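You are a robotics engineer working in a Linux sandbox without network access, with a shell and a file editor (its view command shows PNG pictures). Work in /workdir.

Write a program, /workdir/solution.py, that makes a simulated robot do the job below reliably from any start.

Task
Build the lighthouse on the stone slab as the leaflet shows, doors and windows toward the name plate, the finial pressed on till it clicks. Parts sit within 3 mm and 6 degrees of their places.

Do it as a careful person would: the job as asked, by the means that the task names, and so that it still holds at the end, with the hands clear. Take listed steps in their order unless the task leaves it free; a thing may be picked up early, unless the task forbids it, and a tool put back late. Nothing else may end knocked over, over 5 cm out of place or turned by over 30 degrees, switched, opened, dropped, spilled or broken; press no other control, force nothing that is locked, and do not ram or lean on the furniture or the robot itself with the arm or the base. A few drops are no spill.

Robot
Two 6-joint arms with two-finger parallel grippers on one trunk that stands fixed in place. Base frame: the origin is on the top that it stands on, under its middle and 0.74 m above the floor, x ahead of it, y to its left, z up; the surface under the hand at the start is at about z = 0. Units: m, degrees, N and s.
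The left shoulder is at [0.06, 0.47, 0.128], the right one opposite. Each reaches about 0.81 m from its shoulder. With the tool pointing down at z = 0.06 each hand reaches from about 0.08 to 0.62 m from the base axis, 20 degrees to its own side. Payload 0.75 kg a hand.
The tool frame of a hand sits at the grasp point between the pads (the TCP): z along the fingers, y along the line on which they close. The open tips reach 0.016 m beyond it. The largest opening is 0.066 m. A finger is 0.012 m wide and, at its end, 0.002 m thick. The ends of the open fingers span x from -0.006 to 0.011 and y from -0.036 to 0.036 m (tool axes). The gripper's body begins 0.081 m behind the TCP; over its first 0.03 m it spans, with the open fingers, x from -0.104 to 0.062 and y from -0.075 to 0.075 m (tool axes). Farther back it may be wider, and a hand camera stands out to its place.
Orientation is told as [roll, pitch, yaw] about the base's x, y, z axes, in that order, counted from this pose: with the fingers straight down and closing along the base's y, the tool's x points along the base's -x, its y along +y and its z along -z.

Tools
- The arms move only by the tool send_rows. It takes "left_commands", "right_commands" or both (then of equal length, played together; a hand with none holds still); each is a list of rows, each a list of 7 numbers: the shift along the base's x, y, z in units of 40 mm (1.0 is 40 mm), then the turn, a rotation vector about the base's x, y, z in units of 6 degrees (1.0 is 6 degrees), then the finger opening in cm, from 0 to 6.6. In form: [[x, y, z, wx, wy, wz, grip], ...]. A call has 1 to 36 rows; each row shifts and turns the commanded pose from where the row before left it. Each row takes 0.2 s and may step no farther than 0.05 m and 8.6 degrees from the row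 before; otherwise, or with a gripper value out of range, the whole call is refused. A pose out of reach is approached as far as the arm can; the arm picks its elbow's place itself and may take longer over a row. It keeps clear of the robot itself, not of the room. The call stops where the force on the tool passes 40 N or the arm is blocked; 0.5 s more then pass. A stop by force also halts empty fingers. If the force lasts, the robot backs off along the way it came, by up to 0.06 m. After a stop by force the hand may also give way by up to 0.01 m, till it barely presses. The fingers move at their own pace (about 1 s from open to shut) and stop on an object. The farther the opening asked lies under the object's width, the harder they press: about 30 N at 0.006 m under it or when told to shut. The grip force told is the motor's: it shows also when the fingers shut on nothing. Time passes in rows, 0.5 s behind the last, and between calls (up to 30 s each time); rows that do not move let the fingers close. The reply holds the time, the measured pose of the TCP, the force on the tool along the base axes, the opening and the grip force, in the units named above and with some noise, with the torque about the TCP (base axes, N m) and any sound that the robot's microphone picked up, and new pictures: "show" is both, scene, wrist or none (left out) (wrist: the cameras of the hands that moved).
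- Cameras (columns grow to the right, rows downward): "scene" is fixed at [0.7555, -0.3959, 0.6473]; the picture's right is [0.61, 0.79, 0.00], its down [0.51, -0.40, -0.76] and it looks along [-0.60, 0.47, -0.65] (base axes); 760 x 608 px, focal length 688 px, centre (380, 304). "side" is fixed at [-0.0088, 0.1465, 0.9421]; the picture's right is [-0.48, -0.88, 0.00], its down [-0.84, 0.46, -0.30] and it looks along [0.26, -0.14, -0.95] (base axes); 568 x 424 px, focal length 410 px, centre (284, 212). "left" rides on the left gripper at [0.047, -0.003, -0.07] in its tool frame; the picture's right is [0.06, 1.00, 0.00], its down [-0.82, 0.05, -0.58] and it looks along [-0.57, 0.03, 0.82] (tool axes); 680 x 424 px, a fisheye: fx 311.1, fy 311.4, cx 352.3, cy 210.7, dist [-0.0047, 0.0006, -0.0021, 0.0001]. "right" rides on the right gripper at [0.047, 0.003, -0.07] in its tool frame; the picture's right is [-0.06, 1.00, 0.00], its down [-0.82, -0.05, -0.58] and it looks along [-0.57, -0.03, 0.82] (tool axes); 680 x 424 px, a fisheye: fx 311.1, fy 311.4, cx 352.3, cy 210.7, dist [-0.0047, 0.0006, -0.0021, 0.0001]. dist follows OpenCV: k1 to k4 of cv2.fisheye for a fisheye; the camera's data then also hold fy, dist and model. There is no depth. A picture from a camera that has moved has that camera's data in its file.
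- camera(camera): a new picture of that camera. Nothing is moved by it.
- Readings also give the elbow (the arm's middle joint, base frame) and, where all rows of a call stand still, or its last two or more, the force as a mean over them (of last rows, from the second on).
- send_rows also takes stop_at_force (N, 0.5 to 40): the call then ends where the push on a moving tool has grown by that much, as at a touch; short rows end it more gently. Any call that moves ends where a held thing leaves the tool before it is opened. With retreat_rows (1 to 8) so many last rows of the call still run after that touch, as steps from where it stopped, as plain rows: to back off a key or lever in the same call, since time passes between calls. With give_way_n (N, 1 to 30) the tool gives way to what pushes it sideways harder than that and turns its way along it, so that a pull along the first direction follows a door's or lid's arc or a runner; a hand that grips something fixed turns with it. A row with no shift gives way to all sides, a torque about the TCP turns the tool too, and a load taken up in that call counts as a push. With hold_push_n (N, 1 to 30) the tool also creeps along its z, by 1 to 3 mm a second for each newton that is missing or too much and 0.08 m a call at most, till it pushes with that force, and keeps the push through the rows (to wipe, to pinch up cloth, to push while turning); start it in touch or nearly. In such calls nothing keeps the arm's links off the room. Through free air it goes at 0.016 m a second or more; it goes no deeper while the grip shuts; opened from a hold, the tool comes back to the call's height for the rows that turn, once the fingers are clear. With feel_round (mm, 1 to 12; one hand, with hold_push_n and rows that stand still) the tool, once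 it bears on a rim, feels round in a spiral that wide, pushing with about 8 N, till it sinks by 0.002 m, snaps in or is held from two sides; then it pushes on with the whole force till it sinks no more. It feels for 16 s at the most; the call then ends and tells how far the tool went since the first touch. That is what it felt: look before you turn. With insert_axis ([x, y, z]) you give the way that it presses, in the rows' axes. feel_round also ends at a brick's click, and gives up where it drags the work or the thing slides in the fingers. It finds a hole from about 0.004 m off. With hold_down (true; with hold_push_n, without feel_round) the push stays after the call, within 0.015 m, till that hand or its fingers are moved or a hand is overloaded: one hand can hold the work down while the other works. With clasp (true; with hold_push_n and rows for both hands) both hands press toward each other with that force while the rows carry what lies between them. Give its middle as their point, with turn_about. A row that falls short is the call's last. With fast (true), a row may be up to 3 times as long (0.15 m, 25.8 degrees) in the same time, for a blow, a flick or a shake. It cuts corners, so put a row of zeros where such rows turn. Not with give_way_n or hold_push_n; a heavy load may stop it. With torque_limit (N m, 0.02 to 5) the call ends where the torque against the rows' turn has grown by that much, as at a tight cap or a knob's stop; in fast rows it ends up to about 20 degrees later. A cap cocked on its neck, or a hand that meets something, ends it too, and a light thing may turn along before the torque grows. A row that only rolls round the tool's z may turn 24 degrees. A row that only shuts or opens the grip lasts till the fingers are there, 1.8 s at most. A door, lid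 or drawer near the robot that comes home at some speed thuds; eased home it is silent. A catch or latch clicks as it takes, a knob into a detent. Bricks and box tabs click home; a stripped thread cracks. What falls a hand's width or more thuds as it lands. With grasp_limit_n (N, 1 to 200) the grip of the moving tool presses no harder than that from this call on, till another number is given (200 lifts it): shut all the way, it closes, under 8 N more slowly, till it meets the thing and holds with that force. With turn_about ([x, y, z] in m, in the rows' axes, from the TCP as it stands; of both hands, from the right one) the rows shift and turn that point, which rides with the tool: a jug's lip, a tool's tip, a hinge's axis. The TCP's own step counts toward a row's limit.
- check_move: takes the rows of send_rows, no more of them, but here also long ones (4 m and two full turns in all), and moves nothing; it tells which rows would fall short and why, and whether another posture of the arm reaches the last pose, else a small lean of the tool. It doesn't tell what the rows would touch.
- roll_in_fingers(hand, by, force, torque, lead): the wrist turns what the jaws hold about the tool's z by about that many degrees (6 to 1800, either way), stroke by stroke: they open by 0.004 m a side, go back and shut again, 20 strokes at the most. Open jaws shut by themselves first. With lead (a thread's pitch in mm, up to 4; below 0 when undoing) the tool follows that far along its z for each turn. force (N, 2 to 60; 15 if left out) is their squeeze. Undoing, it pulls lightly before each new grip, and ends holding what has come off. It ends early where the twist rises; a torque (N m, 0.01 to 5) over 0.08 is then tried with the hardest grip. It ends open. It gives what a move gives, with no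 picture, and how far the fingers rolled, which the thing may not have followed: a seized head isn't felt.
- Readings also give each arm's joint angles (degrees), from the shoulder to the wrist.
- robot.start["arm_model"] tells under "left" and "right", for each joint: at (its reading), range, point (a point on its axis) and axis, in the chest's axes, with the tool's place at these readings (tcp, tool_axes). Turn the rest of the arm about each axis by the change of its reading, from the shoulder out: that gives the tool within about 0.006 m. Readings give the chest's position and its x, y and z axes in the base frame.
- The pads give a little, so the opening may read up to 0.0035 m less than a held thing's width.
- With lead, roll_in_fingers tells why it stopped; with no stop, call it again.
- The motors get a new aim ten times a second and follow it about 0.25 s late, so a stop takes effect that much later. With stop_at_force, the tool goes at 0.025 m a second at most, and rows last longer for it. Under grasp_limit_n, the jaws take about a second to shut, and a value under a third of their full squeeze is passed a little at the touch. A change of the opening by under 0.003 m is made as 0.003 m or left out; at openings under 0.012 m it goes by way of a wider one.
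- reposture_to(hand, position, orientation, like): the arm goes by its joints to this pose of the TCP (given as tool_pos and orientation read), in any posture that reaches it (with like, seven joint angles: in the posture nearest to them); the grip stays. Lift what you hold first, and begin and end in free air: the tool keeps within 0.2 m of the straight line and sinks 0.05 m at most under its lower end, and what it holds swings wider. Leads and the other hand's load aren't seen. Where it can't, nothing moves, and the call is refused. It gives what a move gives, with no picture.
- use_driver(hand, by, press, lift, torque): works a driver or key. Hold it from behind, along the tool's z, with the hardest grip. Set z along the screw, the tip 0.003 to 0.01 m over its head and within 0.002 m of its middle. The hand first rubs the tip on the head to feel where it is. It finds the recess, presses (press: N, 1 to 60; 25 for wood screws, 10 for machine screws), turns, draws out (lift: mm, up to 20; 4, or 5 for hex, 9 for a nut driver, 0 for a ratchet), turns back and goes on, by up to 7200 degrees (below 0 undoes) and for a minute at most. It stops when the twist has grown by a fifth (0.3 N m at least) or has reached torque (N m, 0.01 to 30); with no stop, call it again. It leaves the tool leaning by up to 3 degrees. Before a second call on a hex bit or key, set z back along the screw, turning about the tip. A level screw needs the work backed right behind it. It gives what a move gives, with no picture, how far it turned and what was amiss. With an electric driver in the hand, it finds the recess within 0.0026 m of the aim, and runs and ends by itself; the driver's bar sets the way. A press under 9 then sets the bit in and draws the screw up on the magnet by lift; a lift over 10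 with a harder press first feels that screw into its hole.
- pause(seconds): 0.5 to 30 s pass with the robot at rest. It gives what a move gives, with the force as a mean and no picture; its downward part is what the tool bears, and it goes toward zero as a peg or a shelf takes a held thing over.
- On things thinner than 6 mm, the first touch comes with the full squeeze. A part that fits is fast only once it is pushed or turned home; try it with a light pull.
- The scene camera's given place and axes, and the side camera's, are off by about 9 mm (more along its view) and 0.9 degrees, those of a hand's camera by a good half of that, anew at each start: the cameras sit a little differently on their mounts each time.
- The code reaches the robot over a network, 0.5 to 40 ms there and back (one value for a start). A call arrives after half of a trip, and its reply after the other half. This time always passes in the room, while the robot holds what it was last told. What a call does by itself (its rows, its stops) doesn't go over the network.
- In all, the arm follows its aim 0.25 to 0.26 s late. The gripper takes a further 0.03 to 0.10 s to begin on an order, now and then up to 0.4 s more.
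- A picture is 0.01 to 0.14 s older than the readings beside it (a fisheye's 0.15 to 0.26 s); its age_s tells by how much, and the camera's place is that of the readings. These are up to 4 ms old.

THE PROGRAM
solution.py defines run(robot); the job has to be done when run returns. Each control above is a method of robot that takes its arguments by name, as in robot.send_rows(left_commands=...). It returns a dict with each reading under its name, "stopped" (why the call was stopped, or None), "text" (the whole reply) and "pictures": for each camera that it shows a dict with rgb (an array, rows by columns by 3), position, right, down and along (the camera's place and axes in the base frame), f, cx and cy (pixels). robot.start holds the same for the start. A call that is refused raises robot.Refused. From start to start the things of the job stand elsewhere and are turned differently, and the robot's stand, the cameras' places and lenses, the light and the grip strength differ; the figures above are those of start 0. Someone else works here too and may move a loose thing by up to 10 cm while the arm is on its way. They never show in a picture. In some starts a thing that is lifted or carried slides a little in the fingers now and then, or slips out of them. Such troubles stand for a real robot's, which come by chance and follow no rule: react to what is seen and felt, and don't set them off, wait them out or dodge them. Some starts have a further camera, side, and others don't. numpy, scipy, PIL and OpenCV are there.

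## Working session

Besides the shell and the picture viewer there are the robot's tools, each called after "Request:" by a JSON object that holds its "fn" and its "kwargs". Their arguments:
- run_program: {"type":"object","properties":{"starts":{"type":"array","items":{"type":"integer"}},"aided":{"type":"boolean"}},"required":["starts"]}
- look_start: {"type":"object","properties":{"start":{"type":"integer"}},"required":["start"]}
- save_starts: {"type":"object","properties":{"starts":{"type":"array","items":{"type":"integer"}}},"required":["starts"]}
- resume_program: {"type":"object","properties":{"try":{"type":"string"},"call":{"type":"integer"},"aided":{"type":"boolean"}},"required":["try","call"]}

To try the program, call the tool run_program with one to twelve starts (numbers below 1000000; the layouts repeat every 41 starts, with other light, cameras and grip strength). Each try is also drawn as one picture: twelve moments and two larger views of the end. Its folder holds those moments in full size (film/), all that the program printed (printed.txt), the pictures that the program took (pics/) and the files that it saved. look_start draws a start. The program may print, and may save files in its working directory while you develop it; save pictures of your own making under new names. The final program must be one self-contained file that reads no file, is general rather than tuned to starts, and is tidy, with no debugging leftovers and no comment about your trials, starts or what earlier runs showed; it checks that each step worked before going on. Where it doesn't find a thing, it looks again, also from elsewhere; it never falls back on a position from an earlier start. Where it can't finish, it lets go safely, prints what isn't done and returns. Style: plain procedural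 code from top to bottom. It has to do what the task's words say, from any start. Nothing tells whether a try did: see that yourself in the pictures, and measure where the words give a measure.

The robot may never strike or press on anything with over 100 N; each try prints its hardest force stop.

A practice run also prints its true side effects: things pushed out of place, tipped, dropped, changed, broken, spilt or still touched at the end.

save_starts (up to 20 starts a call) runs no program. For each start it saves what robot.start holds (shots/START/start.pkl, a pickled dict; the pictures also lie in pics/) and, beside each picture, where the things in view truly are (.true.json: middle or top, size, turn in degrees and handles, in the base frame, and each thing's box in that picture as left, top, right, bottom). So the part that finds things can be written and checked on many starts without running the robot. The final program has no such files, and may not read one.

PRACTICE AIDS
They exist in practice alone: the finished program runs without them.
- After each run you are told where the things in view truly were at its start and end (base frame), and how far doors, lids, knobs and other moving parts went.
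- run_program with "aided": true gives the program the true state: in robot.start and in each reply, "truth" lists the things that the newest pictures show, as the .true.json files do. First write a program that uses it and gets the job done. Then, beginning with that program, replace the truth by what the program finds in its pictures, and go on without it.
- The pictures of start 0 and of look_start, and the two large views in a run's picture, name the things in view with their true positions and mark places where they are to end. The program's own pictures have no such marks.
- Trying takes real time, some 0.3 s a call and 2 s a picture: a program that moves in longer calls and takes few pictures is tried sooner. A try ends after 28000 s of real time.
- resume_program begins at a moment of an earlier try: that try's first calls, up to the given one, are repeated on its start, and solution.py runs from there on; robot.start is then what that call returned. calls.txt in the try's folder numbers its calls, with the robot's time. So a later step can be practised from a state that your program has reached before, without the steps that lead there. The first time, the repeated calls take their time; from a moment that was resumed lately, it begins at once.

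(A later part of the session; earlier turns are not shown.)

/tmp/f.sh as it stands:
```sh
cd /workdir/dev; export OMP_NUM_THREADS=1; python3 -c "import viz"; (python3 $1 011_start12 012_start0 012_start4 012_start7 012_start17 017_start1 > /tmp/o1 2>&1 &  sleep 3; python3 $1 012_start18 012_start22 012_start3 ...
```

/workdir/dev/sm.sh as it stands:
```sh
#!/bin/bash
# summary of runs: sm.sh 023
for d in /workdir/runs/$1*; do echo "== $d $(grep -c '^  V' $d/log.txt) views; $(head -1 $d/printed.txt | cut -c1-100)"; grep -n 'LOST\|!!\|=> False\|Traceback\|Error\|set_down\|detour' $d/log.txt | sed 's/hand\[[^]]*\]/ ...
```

Request:
{"fn": "run_program", "kwargs": {"starts": [4,7,12,39,43,101], "aided": true}}

```text
start 4: the program ran to its end; ended at 1041 s after 694 calls; force stops 0; side effects: none; picture: runs/023_start4/film.png
truly, at the start (base frame, m): stone slab middle [0.311, 0.053, 0.023], turned 83.0 degrees; door drum middle [0.375, 0.361, 0.027], turned -90.0 degrees; wide red drum middle [0.271, 0.265, 0.027], turned -90.0 degrees; window drum middle [0.27, 0.36, 0.027], turned -90.0 degrees; narrow red drum middle [0.376, 0.266, 0.027], turned -90.0 degrees; black gallery middle [0.394, -0.111, 0.017], turned -90.0 degrees; yellow lamp middle [0.354, -0.173, 0.019], turned -128.0 degrees; clear lantern middle [0.397, -0.229, 0.023], turned -90.0 degrees; green dome middle [0.327, -0.109, 0.022], turned -90.0 degrees; white cottage middle [0.256, -0.139, 0.021], turned -179.0 degrees; red roof middle [0.264, -0.214, 0.021], turned -90.0 degrees; orange life ring middle [0.332, -0.229, 0.01], turned -90.0 degrees; brass finial middle [0.245, -0.08, 0.012], turned 159.0 degrees; tower tray middle [0.326, 0.31, 0.008], turned -90.0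 degrees; lantern tray middle [0.332, -0.169, 0.008], turned -90.0 degrees; lighthouse leaflet middle [0.586, 0.096, 0.133], turned -86.0 degrees
truly, at the end (base frame, m): stone slab middle [0.31, 0.052, 0.023], turned 84.0 degrees; door drum middle [0.298, 0.015, 0.046], turned 84.0 degrees; wide red drum middle [0.299, 0.015, 0.082], turned -86.0 degrees; window drum middle [0.298, 0.015, 0.118], turned 84.0 degrees; narrow red drum middle [0.299, 0.015, 0.154], turned -84.0 degrees; black gallery middle [0.299, 0.015, 0.18], turned -99.0 degrees; yellow lamp middle [0.354, -0.173, 0.019], turned -128.0 degrees; clear lantern middle [0.397, -0.229, 0.023], turned -90.0 degrees; green dome middle [0.327, -0.109, 0.022], turned -90.0 degrees; white cottage middle [0.294, 0.099, 0.04], turned 84.0 degrees; red roof middle [0.294, 0.1, 0.065], turned -95.0 degrees; orange life ring middle [0.351, 0.095, 0.029], turned -70.0 degrees; brass finial middle [0.246, -0.079, 0.012], turned 88.0 degrees; tower tray middle [0.326, 0.31, 0.008], turned -90.0 degrees; toy boat middle [0.25, 0.6, 0.018], turned -20.0 degrees; lantern tray middle [0.332, -0.169, 0.008], turned -90.0 degrees
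Not done: lamp, lantern, dome, finial
calls/pics 107 cpu 207

start 7: the program ran to its end; ended at 1566 s after 949 calls; force stops 0; side effects: none; picture: runs/023_start7/film.png
truly, at the start (base frame, m): stone slab middle [0.354, 0.066, 0.023], turned -87.0 degrees; door drum middle [0.36, 0.345, 0.027], turned -98.0 degrees; wide red drum middle [0.243, 0.266, 0.027], turned -98.0 degrees; window drum middle [0.256, 0.36, 0.027], turned -98.0 degrees; narrow red drum middle [0.347, 0.251, 0.027], turned -98.0 degrees; black gallery middle [0.392, -0.112, 0.017], turned -90.0 degrees; yellow lamp middle [0.4, -0.175, 0.019], turned -90.0 degrees; clear lantern middle [0.395, -0.23, 0.023], turned -90.0 degrees; green dome middle [0.325, -0.11, 0.022], turned -90.0 degrees; white cottage middle [0.262, -0.12, 0.021], turned -90.0 degrees; red roof middle [0.262, -0.215, 0.021], turned -90.0 degrees; orange life ring middle [0.33, -0.23, 0.01], turned -90.0 degrees; brass finial middle [0.33, -0.057, 0.007], turned -38.0 degrees; lantern tray middle [0.33, -0.17, 0.008], turned -90.0 degrees; tower tray middle [0.304, 0.303, 0.008], turned -98.0 degrees; lighthouse leaflet middle [0.596, 0.072, 0.133], turned -87.0 degrees
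truly, at the end (base frame, m): stone slab middle [0.354, 0.066, 0.023], turned -87.0 degrees; door drum middle [0.361, 0.103, 0.046], turned -86.0 degrees; wide red drum middle [0.361, 0.103, 0.082], turned -92.0 degrees; window drum middle [0.36, 0.102, 0.118], turned -87.0 degrees; narrow red drum middle [0.36, 0.102, 0.154], turned -106.0 degrees; black gallery middle [0.361, 0.101, 0.18], turned -174.0 degrees; yellow lamp middle [0.36, 0.101, 0.195], turned -6.0 degrees; clear lantern middle [0.361, 0.101, 0.199], turned -86.0 degrees; green dome middle [0.361, 0.101, 0.227], turned -93.0 degrees; white cottage middle [0.378, 0.021, 0.04], turned -87.0 degrees; red roof middle [0.379, 0.021, 0.065], turned -87.0 degrees; orange life ring middle [0.321, 0.016, 0.029], turned -72.0 degrees; brass finial middle [0.361, 0.101, 0.247], turned 43.0 degrees; tower tray middle [0.303, 0.302, 0.008], turned -98.0 degrees; toy boat middle [0.25, 0.6, 0.018], turned -20.0 degrees; lantern tray middle [0.33, -0.17, 0.008], turned -90.0 degrees
The lighthouse is built and the finial has clicked.
calls/pics 139 cpu 272

start 12: the program ran to its end; ended at 1205 s after 783 calls; force stops 0; side effects: none; picture: runs/023_start12/film.png
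truly, at the start (base frame, m): stone slab middle [0.446, -0.016, 0.023], turned 11.0 degrees; door drum middle [0.387, -0.281, 0.027], turned 87.0 degrees; wide red drum middle [0.497, -0.192, 0.027], turned 87.0 degrees; window drum middle [0.492, -0.287, 0.027], turned 87.0 degrees; narrow red drum middle [0.392, -0.187, 0.027], turned 87.0 degrees; black gallery middle [0.371, 0.15, 0.017], turned 94.0 degrees; yellow lamp middle [0.359, 0.212, 0.019], turned 94.0 degrees; clear lantern middle [0.36, 0.267, 0.023], turned 94.0 degrees; green dome middle [0.438, 0.153, 0.022], turned 94.0 degrees; white cottage middle [0.5, 0.167, 0.021], turned 94.0 degrees; red roof middle [0.493, 0.262, 0.021], turned 94.0 degrees; orange life ring middle [0.425, 0.272, 0.01], turned 94.0 degrees; brass finial middle [0.4, 0.212, 0.012], turned 14.0 degrees; lantern tray middle [0.429, 0.212, 0.008], turned 94.0 degrees; lighthouse leaflet middle [0.178, 0.021, 0.133], turned 91.0 degrees; tower tray middle [0.44, -0.234, 0.008], turned 87.0 degrees
truly, at the end (base frame, m): stone slab middle [0.445, -0.016, 0.023], turned 12.0 degrees; door drum middle [0.387, -0.281, 0.027], turned 87.0 degrees; wide red drum middle [0.497, -0.192, 0.027], turned 87.0 degrees; window drum middle [0.492, -0.287, 0.027], turned 87.0 degrees; narrow red drum middle [0.392, -0.187, 0.027], turned 87.0 degrees; black gallery middle [0.371, 0.15, 0.017], turned 94.0 degrees; yellow lamp middle [0.359, 0.212, 0.019], turned 94.0 degrees; clear lantern middle [0.36, 0.267, 0.023], turned 94.0 degrees; green dome middle [0.438, 0.152, 0.022], turned 94.0 degrees; white cottage middle [0.485, 0.015, 0.04], turned 12.0 degrees; red roof middle [0.485, 0.016, 0.065], turned 12.0 degrees; orange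 life ring middle [0.498, 0.172, 0.02], turned 168.0 degrees; brass finial middle [0.401, 0.209, 0.012], turned -63.0 degrees; toy boat middle [0.5, -0.55, 0.018], turned 160.0 degrees; tower tray middle [0.44, -0.234, 0.008], turned 87.0 degrees; lantern tray middle [0.429, 0.212, 0.008], turned 94.0 degrees
Not done: life ring, door drum, wide red drum, window drum, narrow red drum, gallery, lamp, lantern, dome, finial
calls/pics 121 cpu 884

start 39: the program ran to its end; ended at 2017 s after 1106 calls; force stops 0; side effects: none; picture: runs/023_start39/film.png
truly, at the start (base frame, m): stone slab middle [0.321, 0.068, 0.023], turned -85.0 degrees; door drum middle [0.377, 0.37, 0.027], turned -87.0 degrees; wide red drum middle [0.277, 0.27, 0.027], turned -87.0 degrees; window drum middle [0.272, 0.364, 0.027], turned -87.0 degrees; narrow red drum middle [0.382, 0.275, 0.027], turned -87.0 degrees; black gallery middle [0.392, -0.112, 0.017], turned -90.0 degrees; yellow lamp middle [0.311, -0.056, 0.014], turned -3.0 degrees; clear lantern middle [0.395, -0.23, 0.023], turned -90.0 degrees; green dome middle [0.325, -0.11, 0.022], turned -90.0 degrees; white cottage middle [0.262, -0.12, 0.021], turned -90.0 degrees; red roof middle [0.262, -0.215, 0.021], turned -90.0 degrees; orange life ring middle [0.33, -0.23, 0.01], turned -90.0 degrees; brass finial middle [0.358, -0.053, 0.007], turned 81.0 degrees; lantern tray middle [0.33, -0.17, 0.008], turned -90.0 degrees; tower tray middle [0.33, 0.318, 0.008], turned -87.0 degrees; lighthouse leaflet middle [0.567, 0.132, 0.133], turned -90.0 degrees
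truly, at the end (base frame, m): stone slab middle [0.321, 0.068, 0.023], turned -85.0 degrees; door drum middle [0.325, 0.106, 0.046], turned -85.0 degrees; wide red drum middle [0.325, 0.106, 0.082], turned -93.0 degrees; window drum middle [0.325, 0.107, 0.118], turned -85.0 degrees; narrow red drum middle [0.325, 0.107, 0.154], turned -87.0 degrees; black gallery middle [0.325, 0.106, 0.18], turned -137.0 degrees; yellow lamp middle [0.325, 0.106, 0.195], turned -26.0 degrees; clear lantern middle [0.325, 0.106, 0.199], turned -145.0 degrees; green dome middle [0.325, 0.105, 0.227], turned -90.0 degrees; white cottage middle [0.419, 0.033, 0.033], turned -74.0 degrees; red roof middle [0.433, 0.037, 0.013], turned -74.0 degrees; orange life ring middle [0.289, 0.017, 0.029], turned -90.0 degrees; brass finial middle [0.325, 0.105, 0.247], turned -98.0 degrees; tower tray middle [0.33, 0.318, 0.008], turned -87.0 degrees; toy boat middle [0.25, 0.6, 0.018], turned -20.0 degrees; lantern tray middle [0.329, -0.174, 0.008], turned -89.0 degrees
Not done: cottage, roof
calls/pics 171 cpu 392

start 43: the program ran to its end; ended at 963 s after 755 calls; force stops 0; side effects: none; picture: runs/023_start43/film.png
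truly, at the start (base frame, m): stone slab middle [0.34, 0.055, 0.023], turned -78.0 degrees; door drum middle [0.376, 0.354, 0.027], turned -96.0 degrees; wide red drum middle [0.262, 0.271, 0.027], turned -96.0 degrees; window drum middle [0.272, 0.365, 0.027], turned -96.0 degrees; narrow red drum middle [0.367, 0.26, 0.027], turned -96.0 degrees; black gallery middle [0.392, -0.112, 0.017], turned -90.0 degrees; yellow lamp middle [0.4, -0.175, 0.019], turned -90.0 degrees; clear lantern middle [0.395, -0.23, 0.023], turned -90.0 degrees; green dome middle [0.325, -0.11, 0.022], turned -90.0 degrees; white cottage middle [0.262, -0.12, 0.021], turned -90.0 degrees; red roof middle [0.262, -0.215, 0.021], turned -90.0 degrees; orange life ring middle [0.33, -0.23, 0.01], turned -90.0 degrees; brass finial middle [0.367, -0.187, 0.012], turned 166.0 degrees; tower tray middle [0.322, 0.31, 0.008], turned -96.0 degrees; lantern tray middle [0.33, -0.17, 0.008], turned -90.0 degrees; lighthouse leaflet middle [0.595, 0.094, 0.133], turned -98.0 degrees
truly, at the end (base frame, m): stone slab middle [0.34, 0.055, 0.023], turned -78.0 degrees; door drum middle [0.34, 0.093, 0.046], turned -76.0 degrees; wide red drum middle [0.34, 0.093, 0.082], turned -93.0 degrees; window drum middle [0.341, 0.092, 0.118], turned -78.0 degrees; narrow red drum middle [0.341, 0.092, 0.154], turned -92.0 degrees; black gallery middle [0.341, 0.092, 0.18], turned -129.0 degrees; yellow lamp middle [0.341, 0.091, 0.195], turned -9.0 degrees; clear lantern middle [0.341, 0.091, 0.199], turned -110.0 degrees; green dome middle [0.341, 0.091, 0.227], turned -91.0 degrees; white cottage middle [0.371, 0.015, 0.04], turned -78.0 degrees; red roof middle [0.37, 0.015, 0.065], turned -78.0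 degrees; orange life ring middle [0.315, 0.0, 0.029], turned -72.0 degrees; brass finial middle [0.341, 0.091, 0.247], turned -154.0 degrees; tower tray middle [0.322, 0.31, 0.008], turned -96.0 degrees; toy boat middle [0.25, 0.6, 0.018], turned -20.0 degrees; lantern tray middle [0.33, -0.17, 0.008], turned -90.0 degrees
The lighthouse is built and the finial has clicked.
calls/pics 96 cpu 98

start 101: the program ran to its end; ended at 1320 s after 974 calls; force stops 0; side effects: none; picture: runs/023_start101/film.png
truly, at the start (base frame, m): stone slab middle [0.344, 0.08, 0.023], turned -162.0 degrees; door drum middle [0.369, 0.354, 0.027], turned -93.0 degrees; wide red drum middle [0.26, 0.264, 0.027], turned -93.0 degrees; window drum middle [0.264, 0.359, 0.027], turned -93.0 degrees; narrow red drum middle [0.365, 0.259, 0.027], turned -93.0 degrees; black gallery middle [0.392, -0.112, 0.017], turned -90.0 degrees; yellow lamp middle [0.4, -0.175, 0.019], turned -90.0 degrees; clear lantern middle [0.395, -0.23, 0.023], turned -90.0 degrees; green dome middle [0.325, -0.11, 0.022], turned -90.0 degrees; white cottage middle [0.262, -0.12, 0.021], turned -90.0 degrees; red roof middle [0.262, -0.215, 0.021], turned -90.0 degrees; orange life ring middle [0.33, -0.23, 0.01], turned -90.0 degrees; brass finial middle [0.316, -0.051, 0.007], turned -82.0 degrees; lantern tray middle [0.33, -0.17, 0.008], turned -90.0 degrees; tower tray middle [0.317, 0.306, 0.008], turned -93.0 degrees; lighthouse leaflet middle [0.577, 0.029, 0.133], turned -90.0 degrees
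truly, at the end (base frame, m): stone slab middle [0.344, 0.08, 0.023], turned -162.0 degrees; door drum middle [0.382, 0.083, 0.046], turned -163.0 degrees; wide red drum middle [0.381, 0.083, 0.082], turned -97.0 degrees; window drum middle [0.381, 0.083, 0.118], turned -162.0 degrees; narrow red drum middle [0.381, 0.083, 0.154], turned -89.0 degrees; black gallery middle [0.381, 0.082, 0.18], turned -136.0 degrees; yellow lamp middle [0.381, 0.082, 0.195], turned 35.0 degrees; clear lantern middle [0.381, 0.082, 0.199], turned -116.0 degrees; green dome middle [0.381, 0.081, 0.227], turned -96.0 degrees; white cottage middle [0.308, 0.046, 0.04], turned -162.0 degrees; red roof middle [0.307, 0.046, 0.065], turned -162.0 degrees; orange life ring middle [0.287, 0.099, 0.029], turned -149.0 degrees; brass finial middle [0.381, 0.081, 0.247], turned 169.0 degrees; tower tray middle [0.317, 0.306, 0.008], turned -93.0 degrees; toy boat middle [0.25, 0.6, 0.018], turned -20.0 degrees; lantern tray middle [0.33, -0.17, 0.008], turned -90.0 degrees
The lighthouse is built and the finial has clicked.
calls/pics 133 cpu 217
```

```bash
cd /workdir; dev/sm.sh 023 170
```

```text
== /workdir/runs/023_start101 133 views; The lighthouse is built and the finial has clicked.
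129:    !! c 152 ['right hand out of reach, approached as far as the arm can: row 3 (row 3: the arm is stretched; short by 0.003 m and 6.0 degrees)']
131:    !! c 153 ['right hand out of reach, approached as far as the arm can: row 1 (row 1: the arm is stretched; short by 0.003 m and 4.0 degrees)']
133:    !! c 154 ['right hand out of reach, approached as far as the arm can: row 1 (row 1: the arm is stretched; short by 0.006 m and 4.0 degrees)']
136:    !! c 157 ['right hand out of reach, approached as far as the arm can: row 2 (row 2: the arm is stretched; short by 0.007 m and 0.0 degrees)']
138:    !! c 160 ['right hand out of reach, approached as far as the arm can: row 1 (row 1: the arm is stretched; short by 0.003 m and 6.0 degrees)']
140:    !! c 161 ['right hand out of reach, approached as far as the arm can: row 1 (row 1: the arm is stretched; short by 0.004 m and 5.0 degrees)']
142:    !! c 162 ['right hand out of reach, approached as far as the arm can: row 1 (row 1: the arm is stretched; short by 0.005 m and 6.0 degrees)']
144:    !! c 163 ['right hand out of reach, approached as far as the arm can: row 1 (row 1: the arm is stretched; short by 0.005 m and 6.0 degrees)']
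146:    !! c 164 ['right hand out of reach, approached as far as the arm can: row 1 (row 1: the arm is stretched; short by 0.005 m and 5.0 degrees)']
148:    !! c 165 ['right hand out of reach, approached as far as the arm can: row 1 (row 1: the arm is stretched; short by 0.005 m and 5.0 degrees)']
150:    !! c 166 ['right hand out of reach, approached as far as the arm can: row 1 (row 1: the arm is stretched; short by 0.005 m and 5.0 degrees)']
152:    !! c 167 ['right hand out of reach, approached as far as the arm can: row 1 (row 1: the arm is stretched; short by 0.005 m and 5.0 degrees)']
154:    !! c 168 ['right hand out of reach, approached as far as the arm can: row 1 (row 1: the arm is stretched; short by 0.005 m and 5.0 degrees)']
156:    !! c 169 ['right hand out of reach, approached as far as the arm can: row 1 (row 1: the arm is stretched; short by 0.006 m and 5.0 degrees)']
158:    !! c 170 ['right hand out of reach, approached as far as the arm can: row 1 (row 1: the arm is stretched; short by 0.006 m and 5.0 degrees)']
160:    !! c 171 ['right hand out of reach, approached as far as the arm can: row 1 (row 1: the arm is stretched; short by 0.007 m and 5.0 degrees)']
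162:    !! c 172 ['right hand out of reach, approached as far as the arm can: row 1 (row 1: the arm is stretched; short by 0.006 m and 5.0 degrees)']
164:    !! c 173 ['right hand out of reach, approached as far as the arm can: row 1 (row 1: the arm is stretched; short by 0.006 m and 5.0 degrees)']
167:    !! c 176 ['right hand out of reach, approached as far as the arm can: row 2 (row 2: the arm is stretched; short by 0.007 m and 0.0 degrees)']
168:  fit_in roof => False w59.3 q[ 71.  70.   5. -14. 104. -39.] 16.8s
179:  set_down roof => None w65.9 q[ 74.  40.  78. -29.  90. -41.] 3.2s
710:  detour_for finial => ('left', np.float64(5.13), 'tilt', -78)  10.4s
734:  set_down finial => None w65.9 q[-26.   7. 116. -10.  59.  57.] 2.3s
815:    !! c 960 ['heard: snap']
== /workdir/runs/023_start12 121 views; Not done: life ring, door drum, wide red drum, window drum, narrow red drum, gallery, lamp, lantern,
1:    !! c 2 ['right hand out of reach, approached as far as the arm can: row 2 (row 2: joint 5 at its end (1 is at the shoulder); short by 0.024 m and 0.0 degrees)']
112:  V23 l t258 c129   0.08/164 base 0.29/74 REL[ 0.1  2.6 10.7 -6.9 -2.   0.5] err[ -0.6   7.6 -12.3] tilt15 ['LOST roof', 'LOST window drum'] 1.2s
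166:  fit_in roof => False w59.3 q[-44.  60.  25. -11.  77.  36.] 12.3s
181:  set_down roof => None w66.0 q[-18.  36.  82. -31.  59.  89.] 2.6s
203:    !! c 246 ['left hand out of reach, approached as far as the arm can: row 3 (row 3: the arm is stretched; short by 0.003 m and 6.0 degrees)']
205:    !! c 247 ['left hand out of reach, approached as far as the arm can: row 1 (row 1: the arm is stretched; short by 0.008 m and 7.0 degrees)']
208:    !! c 250 ['left hand out of reach, approached as far as the arm can: row 2 (row 2: the arm is stretched; short by 0.004 m and 0.0 degrees)']
210:    !! c 253 ['left hand out of reach, approached as far as the arm can: row 1 (row 1: the arm is stretched; short by 0.011 m and 7.0 degrees)']
212:    !! c 254 ['left hand out of reach, approached as far as the arm can: row 1 (row 1: the arm is stretched; short by 0.011 m and 7.0 degrees)']
215:    !! c 257 ['left hand out of reach, approached as far as the arm can: row 2 (row 2: the arm is stretched; short by 0.008 m and 0.0 degrees)']
217:    !! c 260 ['left hand out of reach, approached as far as the arm can: row 1 (row 1: the arm is stretched; short by 0.011 m and 7.0 degrees)']
219:    !! c 261 ['left hand out of reach, approached as far as the arm can: row 1 (row 1: the arm is stretched; short by 0.011 m and 7.0 degrees)']
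222:    !! c 264 ['left hand out of reach, approached as far as the arm can: row 2 (row 2: the arm is stretched; short by 0.008 m and 0.0 degrees)']
224:    !! c 267 ['left hand out of reach, approached as far as the arm can: row 1 (row 1: the arm is stretched; short by 0.01 m and 6.0 degrees)']
226:    !! c 268 ['left hand out of reach, approached as far as the arm can: row 1 (row 1: the arm is stretched; short by 0.01 m and 7.0 degrees)']
229:    !! c 271 ['left hand out of reach, approached as far as the arm can: row 2 (row 2: the arm is stretched; short by 0.007 m and 0.0 degrees)']
231:    !! c 274 ['left hand out of reach, approached as far as the arm can: row 1 (row 1: the arm is stretched; short by 0.01 m and 6.0 degrees)']
233:    !! c 275 ['left hand out of reach, approached as far as the arm can: row 1 (row 1: the arm is stretched; short by 0.009 m and 6.0 degrees)']
236:    !! c 278 ['left hand out of reach, approached as far as the arm can: row 2 (row 2: the arm is stretched; short by 0.007 m and 0.0 degrees)']
237:  fit_in roof => False w59.3 q[-46.  70.   6.  -5.  93.  33.] 10.6s
258:  set_down roof => None w66.0 q[-20.  34.  86. -30.  53.  84.] 2.3s
279:    !! c 330 ['left hand out of reach, approached as far as the arm can: row 3 (row 3: the arm is stretched; short by 0.004 m and 5.0 degrees)']
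281:    !! c 331 ['left hand out of reach, approached as far as the arm can: row 1 (row 1: the arm is stretched; short by 0.007 m and 7.0 degrees)']
284:    !! c 334 ['left hand out of reach, approached as far as the arm can: row 3 (row 3: the arm is stretched; short by 0.013 m and 0.0 degrees)']
286:    !! c 337 ['left hand out of reach, approached as far as the arm can: row 1 (row 1: the arm is stretched; short by 0.008 m and 7.0 degrees)']
288:    !! c 338 ['left hand out of reach, approached as far as the arm can: row 1 (row 1: the arm is stretched; short by 0.007 m and 7.0 degrees)']
291:    !! c 341 ['left hand out of reach, approached as far as the arm can: row 2 (row 2: the arm is stretched; short by 0.008 m and 0.0 degrees)']
331:    !! c 390 ['left hand out of reach, approached as far as the arm can: row 3 (row 3: the arm is stretched; short by 0.01 m and 0.0 degrees)']
356:    !! c 419 ['left hand out of reach, approached as far as the arm can: row 3 (row 3: the arm is stretched; short by 0.026 m and 0.0 degrees)']
360:  detour_for life ring => ('left', np.float64(4.99), 'tilt', 50)  109.9s
384:  set_down life ring => None w66.0 q[-47.  55.  55.  36.  94.  55.] 1.9s
386:  detour_for life ring => ('left', np.float64(5.92), 'tilt', -60)  78.0s
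414:  set_down life ring => None w65.5 q[ -42.   49.   59.   29.   89. -121.] 1.0s
416:  detour_for life ring => ('left', np.float64(5.93), 'tilt', -59)  73.8s
439:  set_down life ring => None w65.5 q[ -43.   48.   63.   29.   86. -122.] 0.9s
441:  detour_for life ring => ('left', np.float64(5.93), 'tilt', -59)  74.6s
471:  set_down life ring => None w65.5 q[ -43.   48.   62.   29.   87. -122.] 0.9s
473:  detour_for life ring => ('left', np.float64(5.92), 'tilt', -59)  72.5s
502:  set_down life ring => None w65.5 q[ -42.   49.   60.   29.   88. -121.] 0.9s
504:  detour_for life ring => ('left', np.float64(5.92), 'tilt', -59)  75.5s
530:  set_down life ring => None w65.5 q[ -42.   48.   63.   29.   86. -122.] 0.9s
532:  detour_for life ring => ('left', np.float64(5.92), 'tilt', -59)  76.6s
564:  set_down life ring => None w65.5 q[ -43.   49.   62.   29.   87. -122.] 0.9s
566:  detour_for life ring => ('left', np.float64(5.92), 'tilt', -59)  75.1s
596:  set_down life ring => None w66.0 q[ -42.   48.   63.   29.   86. -122.] 0.9s
598:  detour_for life ring => ('left', np.float64(5.92), 'tilt', -59)  77.8s
628:  set_down life ring => None w66.0 q[ -42.   49.   61.   29.   88. -122.] 0.9s
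630:  detour_for life ring => ('left', np.float64(5.91), 'tilt', 125)  42.8s
655:  set_down life ring => None w66.0 q[-20.  48.  66. -41.  69. 102.] 1.7s
== /workdir/runs/023_start39 171 views; Not done: cottage, roof
506:  V84 r t843 c605   0.07/101 base 0.40/527 REL[ -3.1  -8.3   7.9 -18.    7.6  -0. ] err[-3.1 -4.1  4.4] tilt5 ['LOST lamp'] 1.1s
537:  V89 r t874 c644   0.08/81 base 0.39/535 REL[-0.6 -1.2  1.1  3.  -1.   0. ] err[-2.8 -1.7  1.4] tilt0 ['LOST lamp'] 1.2s
627:  detour_for finial => ('right', np.float64(5.23), 'tilt', 20)  10.9s
654:  V109 r t1086 c792   0.36/49 base 0.00/0 err[-3.7  0.2  0.3] tilt85 ['LOST cottage'] 1.7s
655:  set_down finial => None w65.5 q[ 38.  19. 106.  26.  48. -77.] 2.1s
760:    !! c 898 ['heard: snap']
769:  V123 l t1230 c907   0.36/51 base 0.44/66 REL[-0.1 -0.1  0.  -0.   0.  -0. ] err[-2.3  1.   1.2] tilt0 ['LOST cottage', 'LOST roof'] 0.8s
779:  inspect finial => False  2.9s
== /workdir/runs/023_start4 107 views; Not done: lamp, lantern, dome, finial
452:  V78 r t868 c559   0.11/170 base 0.00/0 err[ 5.7 -3.3 -0.5] tilt0 ['LOST lamp'] 1.4s
454:  close_on lamp => False  4.9s
462:  V81 r t886 c573   0.09/170 base 0.00/0 err[ 5.5 -3.4 -0.5] tilt0 ['LOST lamp'] 1.5s
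464:  close_on lamp => False  4.5s
473:  V84 r t905 c588   0.08/171 base 0.00/0 err[ 5.4 -3.3 -0.6] tilt0 ['LOST lamp'] 1.4s
475:  close_on lamp => False  4.6s
483:  V87 r t923 c602   0.09/155 base 0.00/0 err[ 5.4 -3.3 -0.6] tilt0 ['LOST lamp'] 1.5s
485:  close_on lamp => False  4.5s
493:  V90 r t942 c616   0.08/157 base 0.00/0 err[ 5.3 -3.3 -0.6] tilt0 ['LOST lamp'] 1.5s
495:  close_on lamp => False  4.8s
504:  V93 r t961 c631   0.11/151 base 0.00/0 err[ 5.2 -3.2 -0.6] tilt0 ['LOST lamp'] 1.5s
506:  close_on lamp => False  4.5s
514:  V96 r t978 c645   0.08/147 base 0.00/0 err[ 5.  -3.1 -0.7] tilt0 ['LOST lamp'] 0.6s
516:  close_on lamp => False  2.3s
524:  V99 r t994 c659   0.09/147 base 0.00/0 err[ 5.1 -3.2 -0.7] tilt0 ['LOST lamp'] 0.7s
526:  close_on lamp => False  2.3s
534:  V102 r t1010 c673   0.08/154 base 0.00/0 err[ 5.2 -3.1 -0.7] tilt0 ['LOST lamp'] 0.6s
536:  close_on lamp => False  2.2s
544:  V105 r t1026 c687   0.09/151 base 0.00/0 err[ 5.4 -3.2 -0.7] tilt0 ['LOST lamp'] 0.7s
546:  close_on lamp => False  2.3s
== /workdir/runs/023_start43 96 views; The lighthouse is built and the finial has clicked.
452:  V68 r t661 c533   0.11/82 base 0.37/484 REL[-0.1 -0.3  1.3  1.2 -0.7 -0. ] err[0.8 4.1 1.2] tilt2 ['LOST lamp'] 0.5s
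633:    !! c 740 ['heard: snap']
== /workdir/runs/023_start7 139 views; The lighthouse is built and the finial has clicked.
1:    !! c 2 ['right hand out of reach, approached as far as the arm can: row 2 (row 2: joint 5 at its end (1 is at the shoulder); short by 0.009 m and 0.0 degrees)']
212:  V36 l t434 c246   0.35/299 base 0.65/223 err[-4.2  3.3  0.6] tilt1 yaw-1 ['LOST gallery'] 1.9s
367:  V67 r t711 c442   0.35/589 base 0.07/139 REL[ 1.1 -0.8 11.5 -1.   0.9 -0. ] err[ 0.2  4.4 -0.6] tilt1 ['LOST window drum', 'LOST narrow red drum'] 1.5s
368:  fit_in gallery => False w55.4 q[63. 49. 36. -5. 60.  5.] 1.9s
382:  set_down gallery => None w65.3 q[  29.   12.  123.   55.   44. -102.] 5.1s
400:  V73 l t791 c484   0.21/73 base 0.22/173 REL[-0.5  2.7 27.3  0.8  0.5 -0.6] err[-0.1  1.3 -2.5] tilt8 yaw0 ['LOST narrow red drum'] 1.6s
402:  V74 l t795 c487   0.06/93 base 0.29/177 REL[-1.4  3.1 32.   0.6  1.7 -0.3] err[ 0.   0.7 -2.8] tilt8 yaw-0 ['LOST window drum'] 1.6s
635:  detour_for finial => ('left', np.float64(5.29), 'tilt', 15)  43.6s
666:  set_down finial => None w65.6 q[-25.   5. 122. -15.  47.  81.] 2.5s
786:    !! c 935 ['heard: snap']
```

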